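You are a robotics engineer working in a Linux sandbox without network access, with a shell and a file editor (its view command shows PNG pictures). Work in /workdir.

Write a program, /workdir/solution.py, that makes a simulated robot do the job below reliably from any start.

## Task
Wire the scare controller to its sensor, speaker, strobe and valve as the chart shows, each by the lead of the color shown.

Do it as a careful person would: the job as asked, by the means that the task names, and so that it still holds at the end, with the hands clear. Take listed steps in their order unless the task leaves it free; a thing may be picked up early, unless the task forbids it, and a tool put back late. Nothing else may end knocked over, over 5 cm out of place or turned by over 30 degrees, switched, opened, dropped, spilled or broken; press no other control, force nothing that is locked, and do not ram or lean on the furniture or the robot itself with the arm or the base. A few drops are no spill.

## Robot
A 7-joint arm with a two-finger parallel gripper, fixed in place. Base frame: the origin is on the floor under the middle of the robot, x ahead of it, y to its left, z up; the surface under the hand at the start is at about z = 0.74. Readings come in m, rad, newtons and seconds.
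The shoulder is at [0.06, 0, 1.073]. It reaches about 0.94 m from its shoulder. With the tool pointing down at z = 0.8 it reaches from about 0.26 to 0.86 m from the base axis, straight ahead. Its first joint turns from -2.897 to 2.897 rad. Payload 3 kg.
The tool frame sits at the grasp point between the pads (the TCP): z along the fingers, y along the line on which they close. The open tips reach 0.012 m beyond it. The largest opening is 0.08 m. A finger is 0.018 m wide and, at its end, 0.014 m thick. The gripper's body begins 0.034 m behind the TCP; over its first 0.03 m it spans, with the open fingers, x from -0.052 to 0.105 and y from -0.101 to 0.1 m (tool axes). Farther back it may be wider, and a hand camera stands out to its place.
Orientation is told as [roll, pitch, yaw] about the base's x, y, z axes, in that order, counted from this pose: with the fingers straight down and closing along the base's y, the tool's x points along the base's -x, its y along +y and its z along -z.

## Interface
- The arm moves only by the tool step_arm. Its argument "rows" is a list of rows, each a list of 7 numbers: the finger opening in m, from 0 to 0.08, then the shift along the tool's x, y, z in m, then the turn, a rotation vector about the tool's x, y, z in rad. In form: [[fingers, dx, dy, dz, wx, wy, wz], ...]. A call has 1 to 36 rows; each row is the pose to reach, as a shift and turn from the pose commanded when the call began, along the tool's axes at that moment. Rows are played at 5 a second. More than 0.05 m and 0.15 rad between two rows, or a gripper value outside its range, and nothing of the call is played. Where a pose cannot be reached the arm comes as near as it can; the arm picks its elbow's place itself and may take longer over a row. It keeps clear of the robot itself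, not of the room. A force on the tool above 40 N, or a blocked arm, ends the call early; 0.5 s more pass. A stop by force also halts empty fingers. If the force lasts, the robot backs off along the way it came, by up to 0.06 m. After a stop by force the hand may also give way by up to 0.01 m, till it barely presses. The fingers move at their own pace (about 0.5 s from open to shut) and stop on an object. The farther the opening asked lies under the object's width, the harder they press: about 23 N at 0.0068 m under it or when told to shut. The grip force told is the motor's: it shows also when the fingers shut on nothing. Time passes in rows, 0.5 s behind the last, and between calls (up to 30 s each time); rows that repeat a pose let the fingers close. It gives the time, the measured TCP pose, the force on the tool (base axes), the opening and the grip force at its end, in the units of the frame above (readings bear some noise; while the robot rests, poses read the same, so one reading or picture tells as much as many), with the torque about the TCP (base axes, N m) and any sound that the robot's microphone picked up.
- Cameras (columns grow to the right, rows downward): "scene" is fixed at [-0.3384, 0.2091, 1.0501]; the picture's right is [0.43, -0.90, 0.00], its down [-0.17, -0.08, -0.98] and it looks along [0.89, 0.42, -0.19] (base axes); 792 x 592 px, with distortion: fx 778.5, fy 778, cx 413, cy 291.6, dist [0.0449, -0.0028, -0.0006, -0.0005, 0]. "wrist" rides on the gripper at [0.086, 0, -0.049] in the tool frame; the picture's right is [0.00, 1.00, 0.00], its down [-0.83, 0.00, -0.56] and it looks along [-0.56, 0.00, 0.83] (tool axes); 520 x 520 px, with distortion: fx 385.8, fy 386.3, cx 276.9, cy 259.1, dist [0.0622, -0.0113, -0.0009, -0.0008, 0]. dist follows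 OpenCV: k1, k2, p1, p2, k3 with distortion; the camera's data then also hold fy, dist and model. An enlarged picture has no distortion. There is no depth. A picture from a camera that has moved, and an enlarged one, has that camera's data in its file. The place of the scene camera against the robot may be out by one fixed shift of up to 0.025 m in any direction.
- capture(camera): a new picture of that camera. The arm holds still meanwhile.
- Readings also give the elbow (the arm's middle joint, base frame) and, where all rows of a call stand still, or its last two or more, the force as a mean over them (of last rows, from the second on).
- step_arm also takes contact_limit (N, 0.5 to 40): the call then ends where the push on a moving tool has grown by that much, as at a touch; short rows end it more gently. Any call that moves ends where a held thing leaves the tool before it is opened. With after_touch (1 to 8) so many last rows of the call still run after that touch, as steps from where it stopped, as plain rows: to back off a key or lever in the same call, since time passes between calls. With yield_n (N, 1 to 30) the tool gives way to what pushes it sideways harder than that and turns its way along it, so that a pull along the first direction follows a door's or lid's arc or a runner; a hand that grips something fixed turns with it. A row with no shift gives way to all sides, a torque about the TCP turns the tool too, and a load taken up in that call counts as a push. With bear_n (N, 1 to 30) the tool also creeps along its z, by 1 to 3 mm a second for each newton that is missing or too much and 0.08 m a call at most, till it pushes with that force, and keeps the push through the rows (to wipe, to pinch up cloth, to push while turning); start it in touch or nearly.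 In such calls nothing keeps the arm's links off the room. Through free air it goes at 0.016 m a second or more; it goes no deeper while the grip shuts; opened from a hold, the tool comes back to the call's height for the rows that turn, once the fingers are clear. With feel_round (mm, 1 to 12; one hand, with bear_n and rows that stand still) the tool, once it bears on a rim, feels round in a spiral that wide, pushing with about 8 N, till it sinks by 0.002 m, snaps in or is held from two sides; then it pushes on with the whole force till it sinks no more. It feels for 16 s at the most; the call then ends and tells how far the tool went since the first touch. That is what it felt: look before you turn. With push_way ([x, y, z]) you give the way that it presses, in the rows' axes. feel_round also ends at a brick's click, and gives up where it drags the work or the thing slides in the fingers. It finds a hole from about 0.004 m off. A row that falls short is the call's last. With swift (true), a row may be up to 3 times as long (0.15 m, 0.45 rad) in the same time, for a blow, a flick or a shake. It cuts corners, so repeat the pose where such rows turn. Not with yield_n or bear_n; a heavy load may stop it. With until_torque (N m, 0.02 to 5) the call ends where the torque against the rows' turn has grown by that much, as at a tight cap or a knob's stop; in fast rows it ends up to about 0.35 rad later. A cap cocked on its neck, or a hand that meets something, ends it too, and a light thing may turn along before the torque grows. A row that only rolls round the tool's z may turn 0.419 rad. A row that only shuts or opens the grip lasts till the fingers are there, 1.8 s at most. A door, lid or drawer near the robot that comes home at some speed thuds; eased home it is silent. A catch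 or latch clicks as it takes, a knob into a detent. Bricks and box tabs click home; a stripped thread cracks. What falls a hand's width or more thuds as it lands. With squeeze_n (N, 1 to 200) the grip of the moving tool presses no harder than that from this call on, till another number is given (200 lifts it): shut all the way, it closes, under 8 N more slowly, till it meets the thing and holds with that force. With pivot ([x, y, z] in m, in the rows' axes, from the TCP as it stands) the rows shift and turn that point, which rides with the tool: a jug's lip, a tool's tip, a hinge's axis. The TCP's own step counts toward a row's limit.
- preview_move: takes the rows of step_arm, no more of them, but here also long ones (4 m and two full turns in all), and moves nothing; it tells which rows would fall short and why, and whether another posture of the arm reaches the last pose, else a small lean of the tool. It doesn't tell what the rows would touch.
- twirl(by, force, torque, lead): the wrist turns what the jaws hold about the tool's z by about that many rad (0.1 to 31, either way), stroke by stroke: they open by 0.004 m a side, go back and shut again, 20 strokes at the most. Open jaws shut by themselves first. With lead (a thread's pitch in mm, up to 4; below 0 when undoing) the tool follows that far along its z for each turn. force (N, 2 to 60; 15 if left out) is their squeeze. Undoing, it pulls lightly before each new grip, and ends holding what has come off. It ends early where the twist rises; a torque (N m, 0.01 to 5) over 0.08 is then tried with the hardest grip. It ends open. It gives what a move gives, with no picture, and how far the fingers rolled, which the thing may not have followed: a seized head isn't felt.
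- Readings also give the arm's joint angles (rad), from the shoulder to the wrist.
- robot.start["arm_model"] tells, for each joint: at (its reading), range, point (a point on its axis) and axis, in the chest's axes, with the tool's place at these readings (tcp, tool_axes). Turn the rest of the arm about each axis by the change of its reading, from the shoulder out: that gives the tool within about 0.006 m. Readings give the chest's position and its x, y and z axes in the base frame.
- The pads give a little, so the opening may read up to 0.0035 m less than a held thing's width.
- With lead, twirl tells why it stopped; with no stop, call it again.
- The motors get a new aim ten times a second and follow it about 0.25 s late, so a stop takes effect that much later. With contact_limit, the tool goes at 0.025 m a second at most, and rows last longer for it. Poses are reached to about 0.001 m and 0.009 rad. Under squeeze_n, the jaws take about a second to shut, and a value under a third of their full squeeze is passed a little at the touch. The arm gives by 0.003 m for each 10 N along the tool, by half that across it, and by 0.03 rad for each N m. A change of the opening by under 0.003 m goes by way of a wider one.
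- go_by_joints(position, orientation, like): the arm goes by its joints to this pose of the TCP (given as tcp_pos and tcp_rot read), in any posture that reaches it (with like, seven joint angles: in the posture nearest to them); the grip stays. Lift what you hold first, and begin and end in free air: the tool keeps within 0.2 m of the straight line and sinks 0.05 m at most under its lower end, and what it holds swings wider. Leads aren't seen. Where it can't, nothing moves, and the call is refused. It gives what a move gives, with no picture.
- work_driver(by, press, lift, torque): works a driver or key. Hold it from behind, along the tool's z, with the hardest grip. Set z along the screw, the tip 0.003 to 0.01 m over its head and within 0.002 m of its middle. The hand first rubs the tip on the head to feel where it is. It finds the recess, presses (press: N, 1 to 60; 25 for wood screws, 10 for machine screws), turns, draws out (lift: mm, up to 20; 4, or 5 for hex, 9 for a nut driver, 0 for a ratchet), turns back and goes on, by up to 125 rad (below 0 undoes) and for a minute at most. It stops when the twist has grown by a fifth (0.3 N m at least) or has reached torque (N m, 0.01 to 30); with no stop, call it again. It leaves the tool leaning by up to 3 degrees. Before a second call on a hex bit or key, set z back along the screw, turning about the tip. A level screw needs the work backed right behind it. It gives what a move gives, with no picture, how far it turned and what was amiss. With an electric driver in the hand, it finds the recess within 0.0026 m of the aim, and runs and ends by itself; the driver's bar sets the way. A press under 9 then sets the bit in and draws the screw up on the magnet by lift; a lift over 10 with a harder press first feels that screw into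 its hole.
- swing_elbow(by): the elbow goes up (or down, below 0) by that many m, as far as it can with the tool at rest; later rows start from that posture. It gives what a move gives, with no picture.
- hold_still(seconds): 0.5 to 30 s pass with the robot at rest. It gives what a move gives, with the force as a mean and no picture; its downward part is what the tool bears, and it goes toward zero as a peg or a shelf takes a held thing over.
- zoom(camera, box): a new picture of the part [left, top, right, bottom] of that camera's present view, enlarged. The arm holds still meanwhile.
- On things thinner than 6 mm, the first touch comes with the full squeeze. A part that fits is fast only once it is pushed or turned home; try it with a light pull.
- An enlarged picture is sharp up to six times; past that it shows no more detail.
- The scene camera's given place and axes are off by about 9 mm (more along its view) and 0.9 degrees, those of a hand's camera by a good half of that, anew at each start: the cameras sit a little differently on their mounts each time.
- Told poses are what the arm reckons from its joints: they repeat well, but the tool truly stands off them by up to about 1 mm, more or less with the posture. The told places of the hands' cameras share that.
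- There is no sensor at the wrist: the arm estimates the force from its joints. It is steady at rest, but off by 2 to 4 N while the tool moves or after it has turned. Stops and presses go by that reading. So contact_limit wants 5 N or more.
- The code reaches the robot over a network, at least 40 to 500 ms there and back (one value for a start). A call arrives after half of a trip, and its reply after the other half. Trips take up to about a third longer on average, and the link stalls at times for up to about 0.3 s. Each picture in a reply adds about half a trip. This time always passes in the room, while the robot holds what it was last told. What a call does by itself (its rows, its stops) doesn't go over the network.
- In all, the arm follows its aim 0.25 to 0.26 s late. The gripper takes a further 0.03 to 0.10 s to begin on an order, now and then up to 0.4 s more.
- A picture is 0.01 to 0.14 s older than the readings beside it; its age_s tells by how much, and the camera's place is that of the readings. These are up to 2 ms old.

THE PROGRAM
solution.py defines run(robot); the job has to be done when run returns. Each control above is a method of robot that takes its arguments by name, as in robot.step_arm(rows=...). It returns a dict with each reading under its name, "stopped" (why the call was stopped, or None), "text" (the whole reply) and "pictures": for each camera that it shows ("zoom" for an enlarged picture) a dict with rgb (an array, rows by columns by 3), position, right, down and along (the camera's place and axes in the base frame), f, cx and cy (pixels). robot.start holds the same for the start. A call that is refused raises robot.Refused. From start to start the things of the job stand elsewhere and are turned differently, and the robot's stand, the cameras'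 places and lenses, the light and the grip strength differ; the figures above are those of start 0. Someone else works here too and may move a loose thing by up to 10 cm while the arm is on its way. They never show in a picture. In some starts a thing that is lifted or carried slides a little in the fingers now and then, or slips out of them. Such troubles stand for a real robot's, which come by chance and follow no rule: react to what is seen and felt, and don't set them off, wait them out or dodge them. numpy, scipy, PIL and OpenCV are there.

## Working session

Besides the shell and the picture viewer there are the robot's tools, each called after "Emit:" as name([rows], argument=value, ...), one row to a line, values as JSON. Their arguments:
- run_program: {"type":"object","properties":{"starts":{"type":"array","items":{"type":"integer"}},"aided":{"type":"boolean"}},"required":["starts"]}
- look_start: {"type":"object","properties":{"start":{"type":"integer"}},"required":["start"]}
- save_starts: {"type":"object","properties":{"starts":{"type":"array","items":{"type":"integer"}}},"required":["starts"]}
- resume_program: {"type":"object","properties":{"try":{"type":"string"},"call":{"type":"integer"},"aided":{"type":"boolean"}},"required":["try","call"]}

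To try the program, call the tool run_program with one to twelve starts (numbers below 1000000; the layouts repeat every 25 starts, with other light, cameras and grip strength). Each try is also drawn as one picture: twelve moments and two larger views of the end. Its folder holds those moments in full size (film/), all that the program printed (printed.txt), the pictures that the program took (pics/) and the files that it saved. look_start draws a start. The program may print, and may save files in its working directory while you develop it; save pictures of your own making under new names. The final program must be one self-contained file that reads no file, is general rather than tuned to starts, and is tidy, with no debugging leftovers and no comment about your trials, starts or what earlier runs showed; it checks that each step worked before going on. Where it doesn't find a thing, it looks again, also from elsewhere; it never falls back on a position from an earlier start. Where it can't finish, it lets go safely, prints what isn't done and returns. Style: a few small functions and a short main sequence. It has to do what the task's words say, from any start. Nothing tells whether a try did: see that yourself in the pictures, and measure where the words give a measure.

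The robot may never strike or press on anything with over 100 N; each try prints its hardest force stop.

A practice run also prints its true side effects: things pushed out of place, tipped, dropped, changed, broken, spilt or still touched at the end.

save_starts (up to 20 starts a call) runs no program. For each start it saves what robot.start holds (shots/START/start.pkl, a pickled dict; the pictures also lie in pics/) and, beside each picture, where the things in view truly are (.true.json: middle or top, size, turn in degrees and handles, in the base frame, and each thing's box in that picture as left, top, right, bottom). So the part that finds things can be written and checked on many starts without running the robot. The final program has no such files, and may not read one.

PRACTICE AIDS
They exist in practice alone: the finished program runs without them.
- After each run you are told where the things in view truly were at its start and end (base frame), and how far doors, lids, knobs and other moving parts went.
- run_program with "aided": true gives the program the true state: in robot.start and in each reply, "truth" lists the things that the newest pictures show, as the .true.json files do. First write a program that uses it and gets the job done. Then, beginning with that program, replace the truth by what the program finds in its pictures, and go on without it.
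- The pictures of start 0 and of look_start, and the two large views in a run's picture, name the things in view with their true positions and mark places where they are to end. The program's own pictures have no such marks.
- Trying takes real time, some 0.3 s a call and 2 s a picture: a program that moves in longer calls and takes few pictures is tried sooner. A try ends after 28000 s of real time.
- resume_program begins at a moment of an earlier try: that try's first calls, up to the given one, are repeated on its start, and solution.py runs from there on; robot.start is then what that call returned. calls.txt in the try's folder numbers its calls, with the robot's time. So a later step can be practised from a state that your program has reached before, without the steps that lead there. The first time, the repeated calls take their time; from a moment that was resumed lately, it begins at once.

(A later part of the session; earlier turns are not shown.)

View /workdir/pics/end3.png

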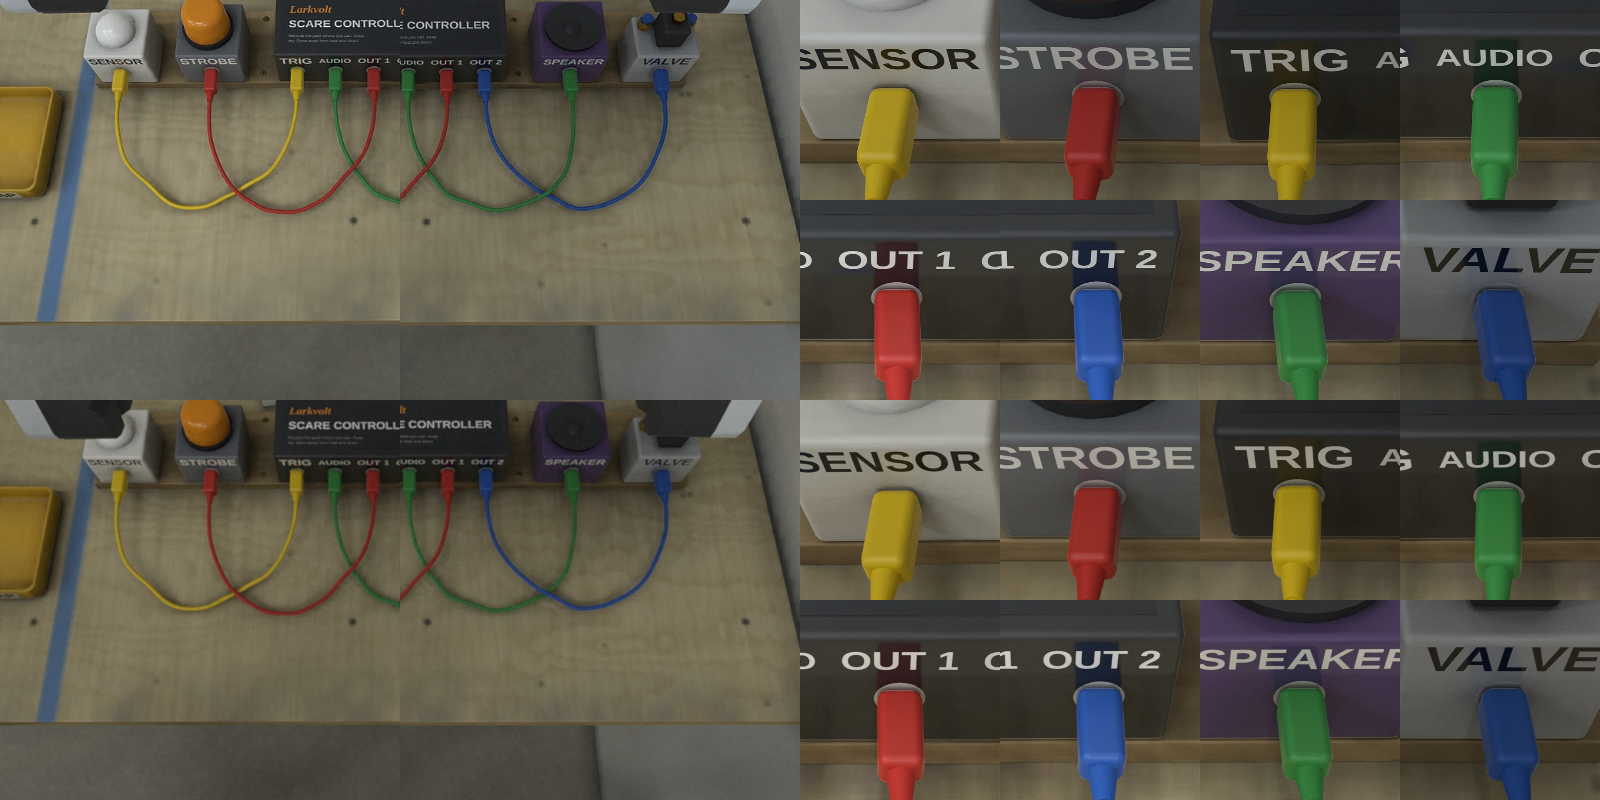

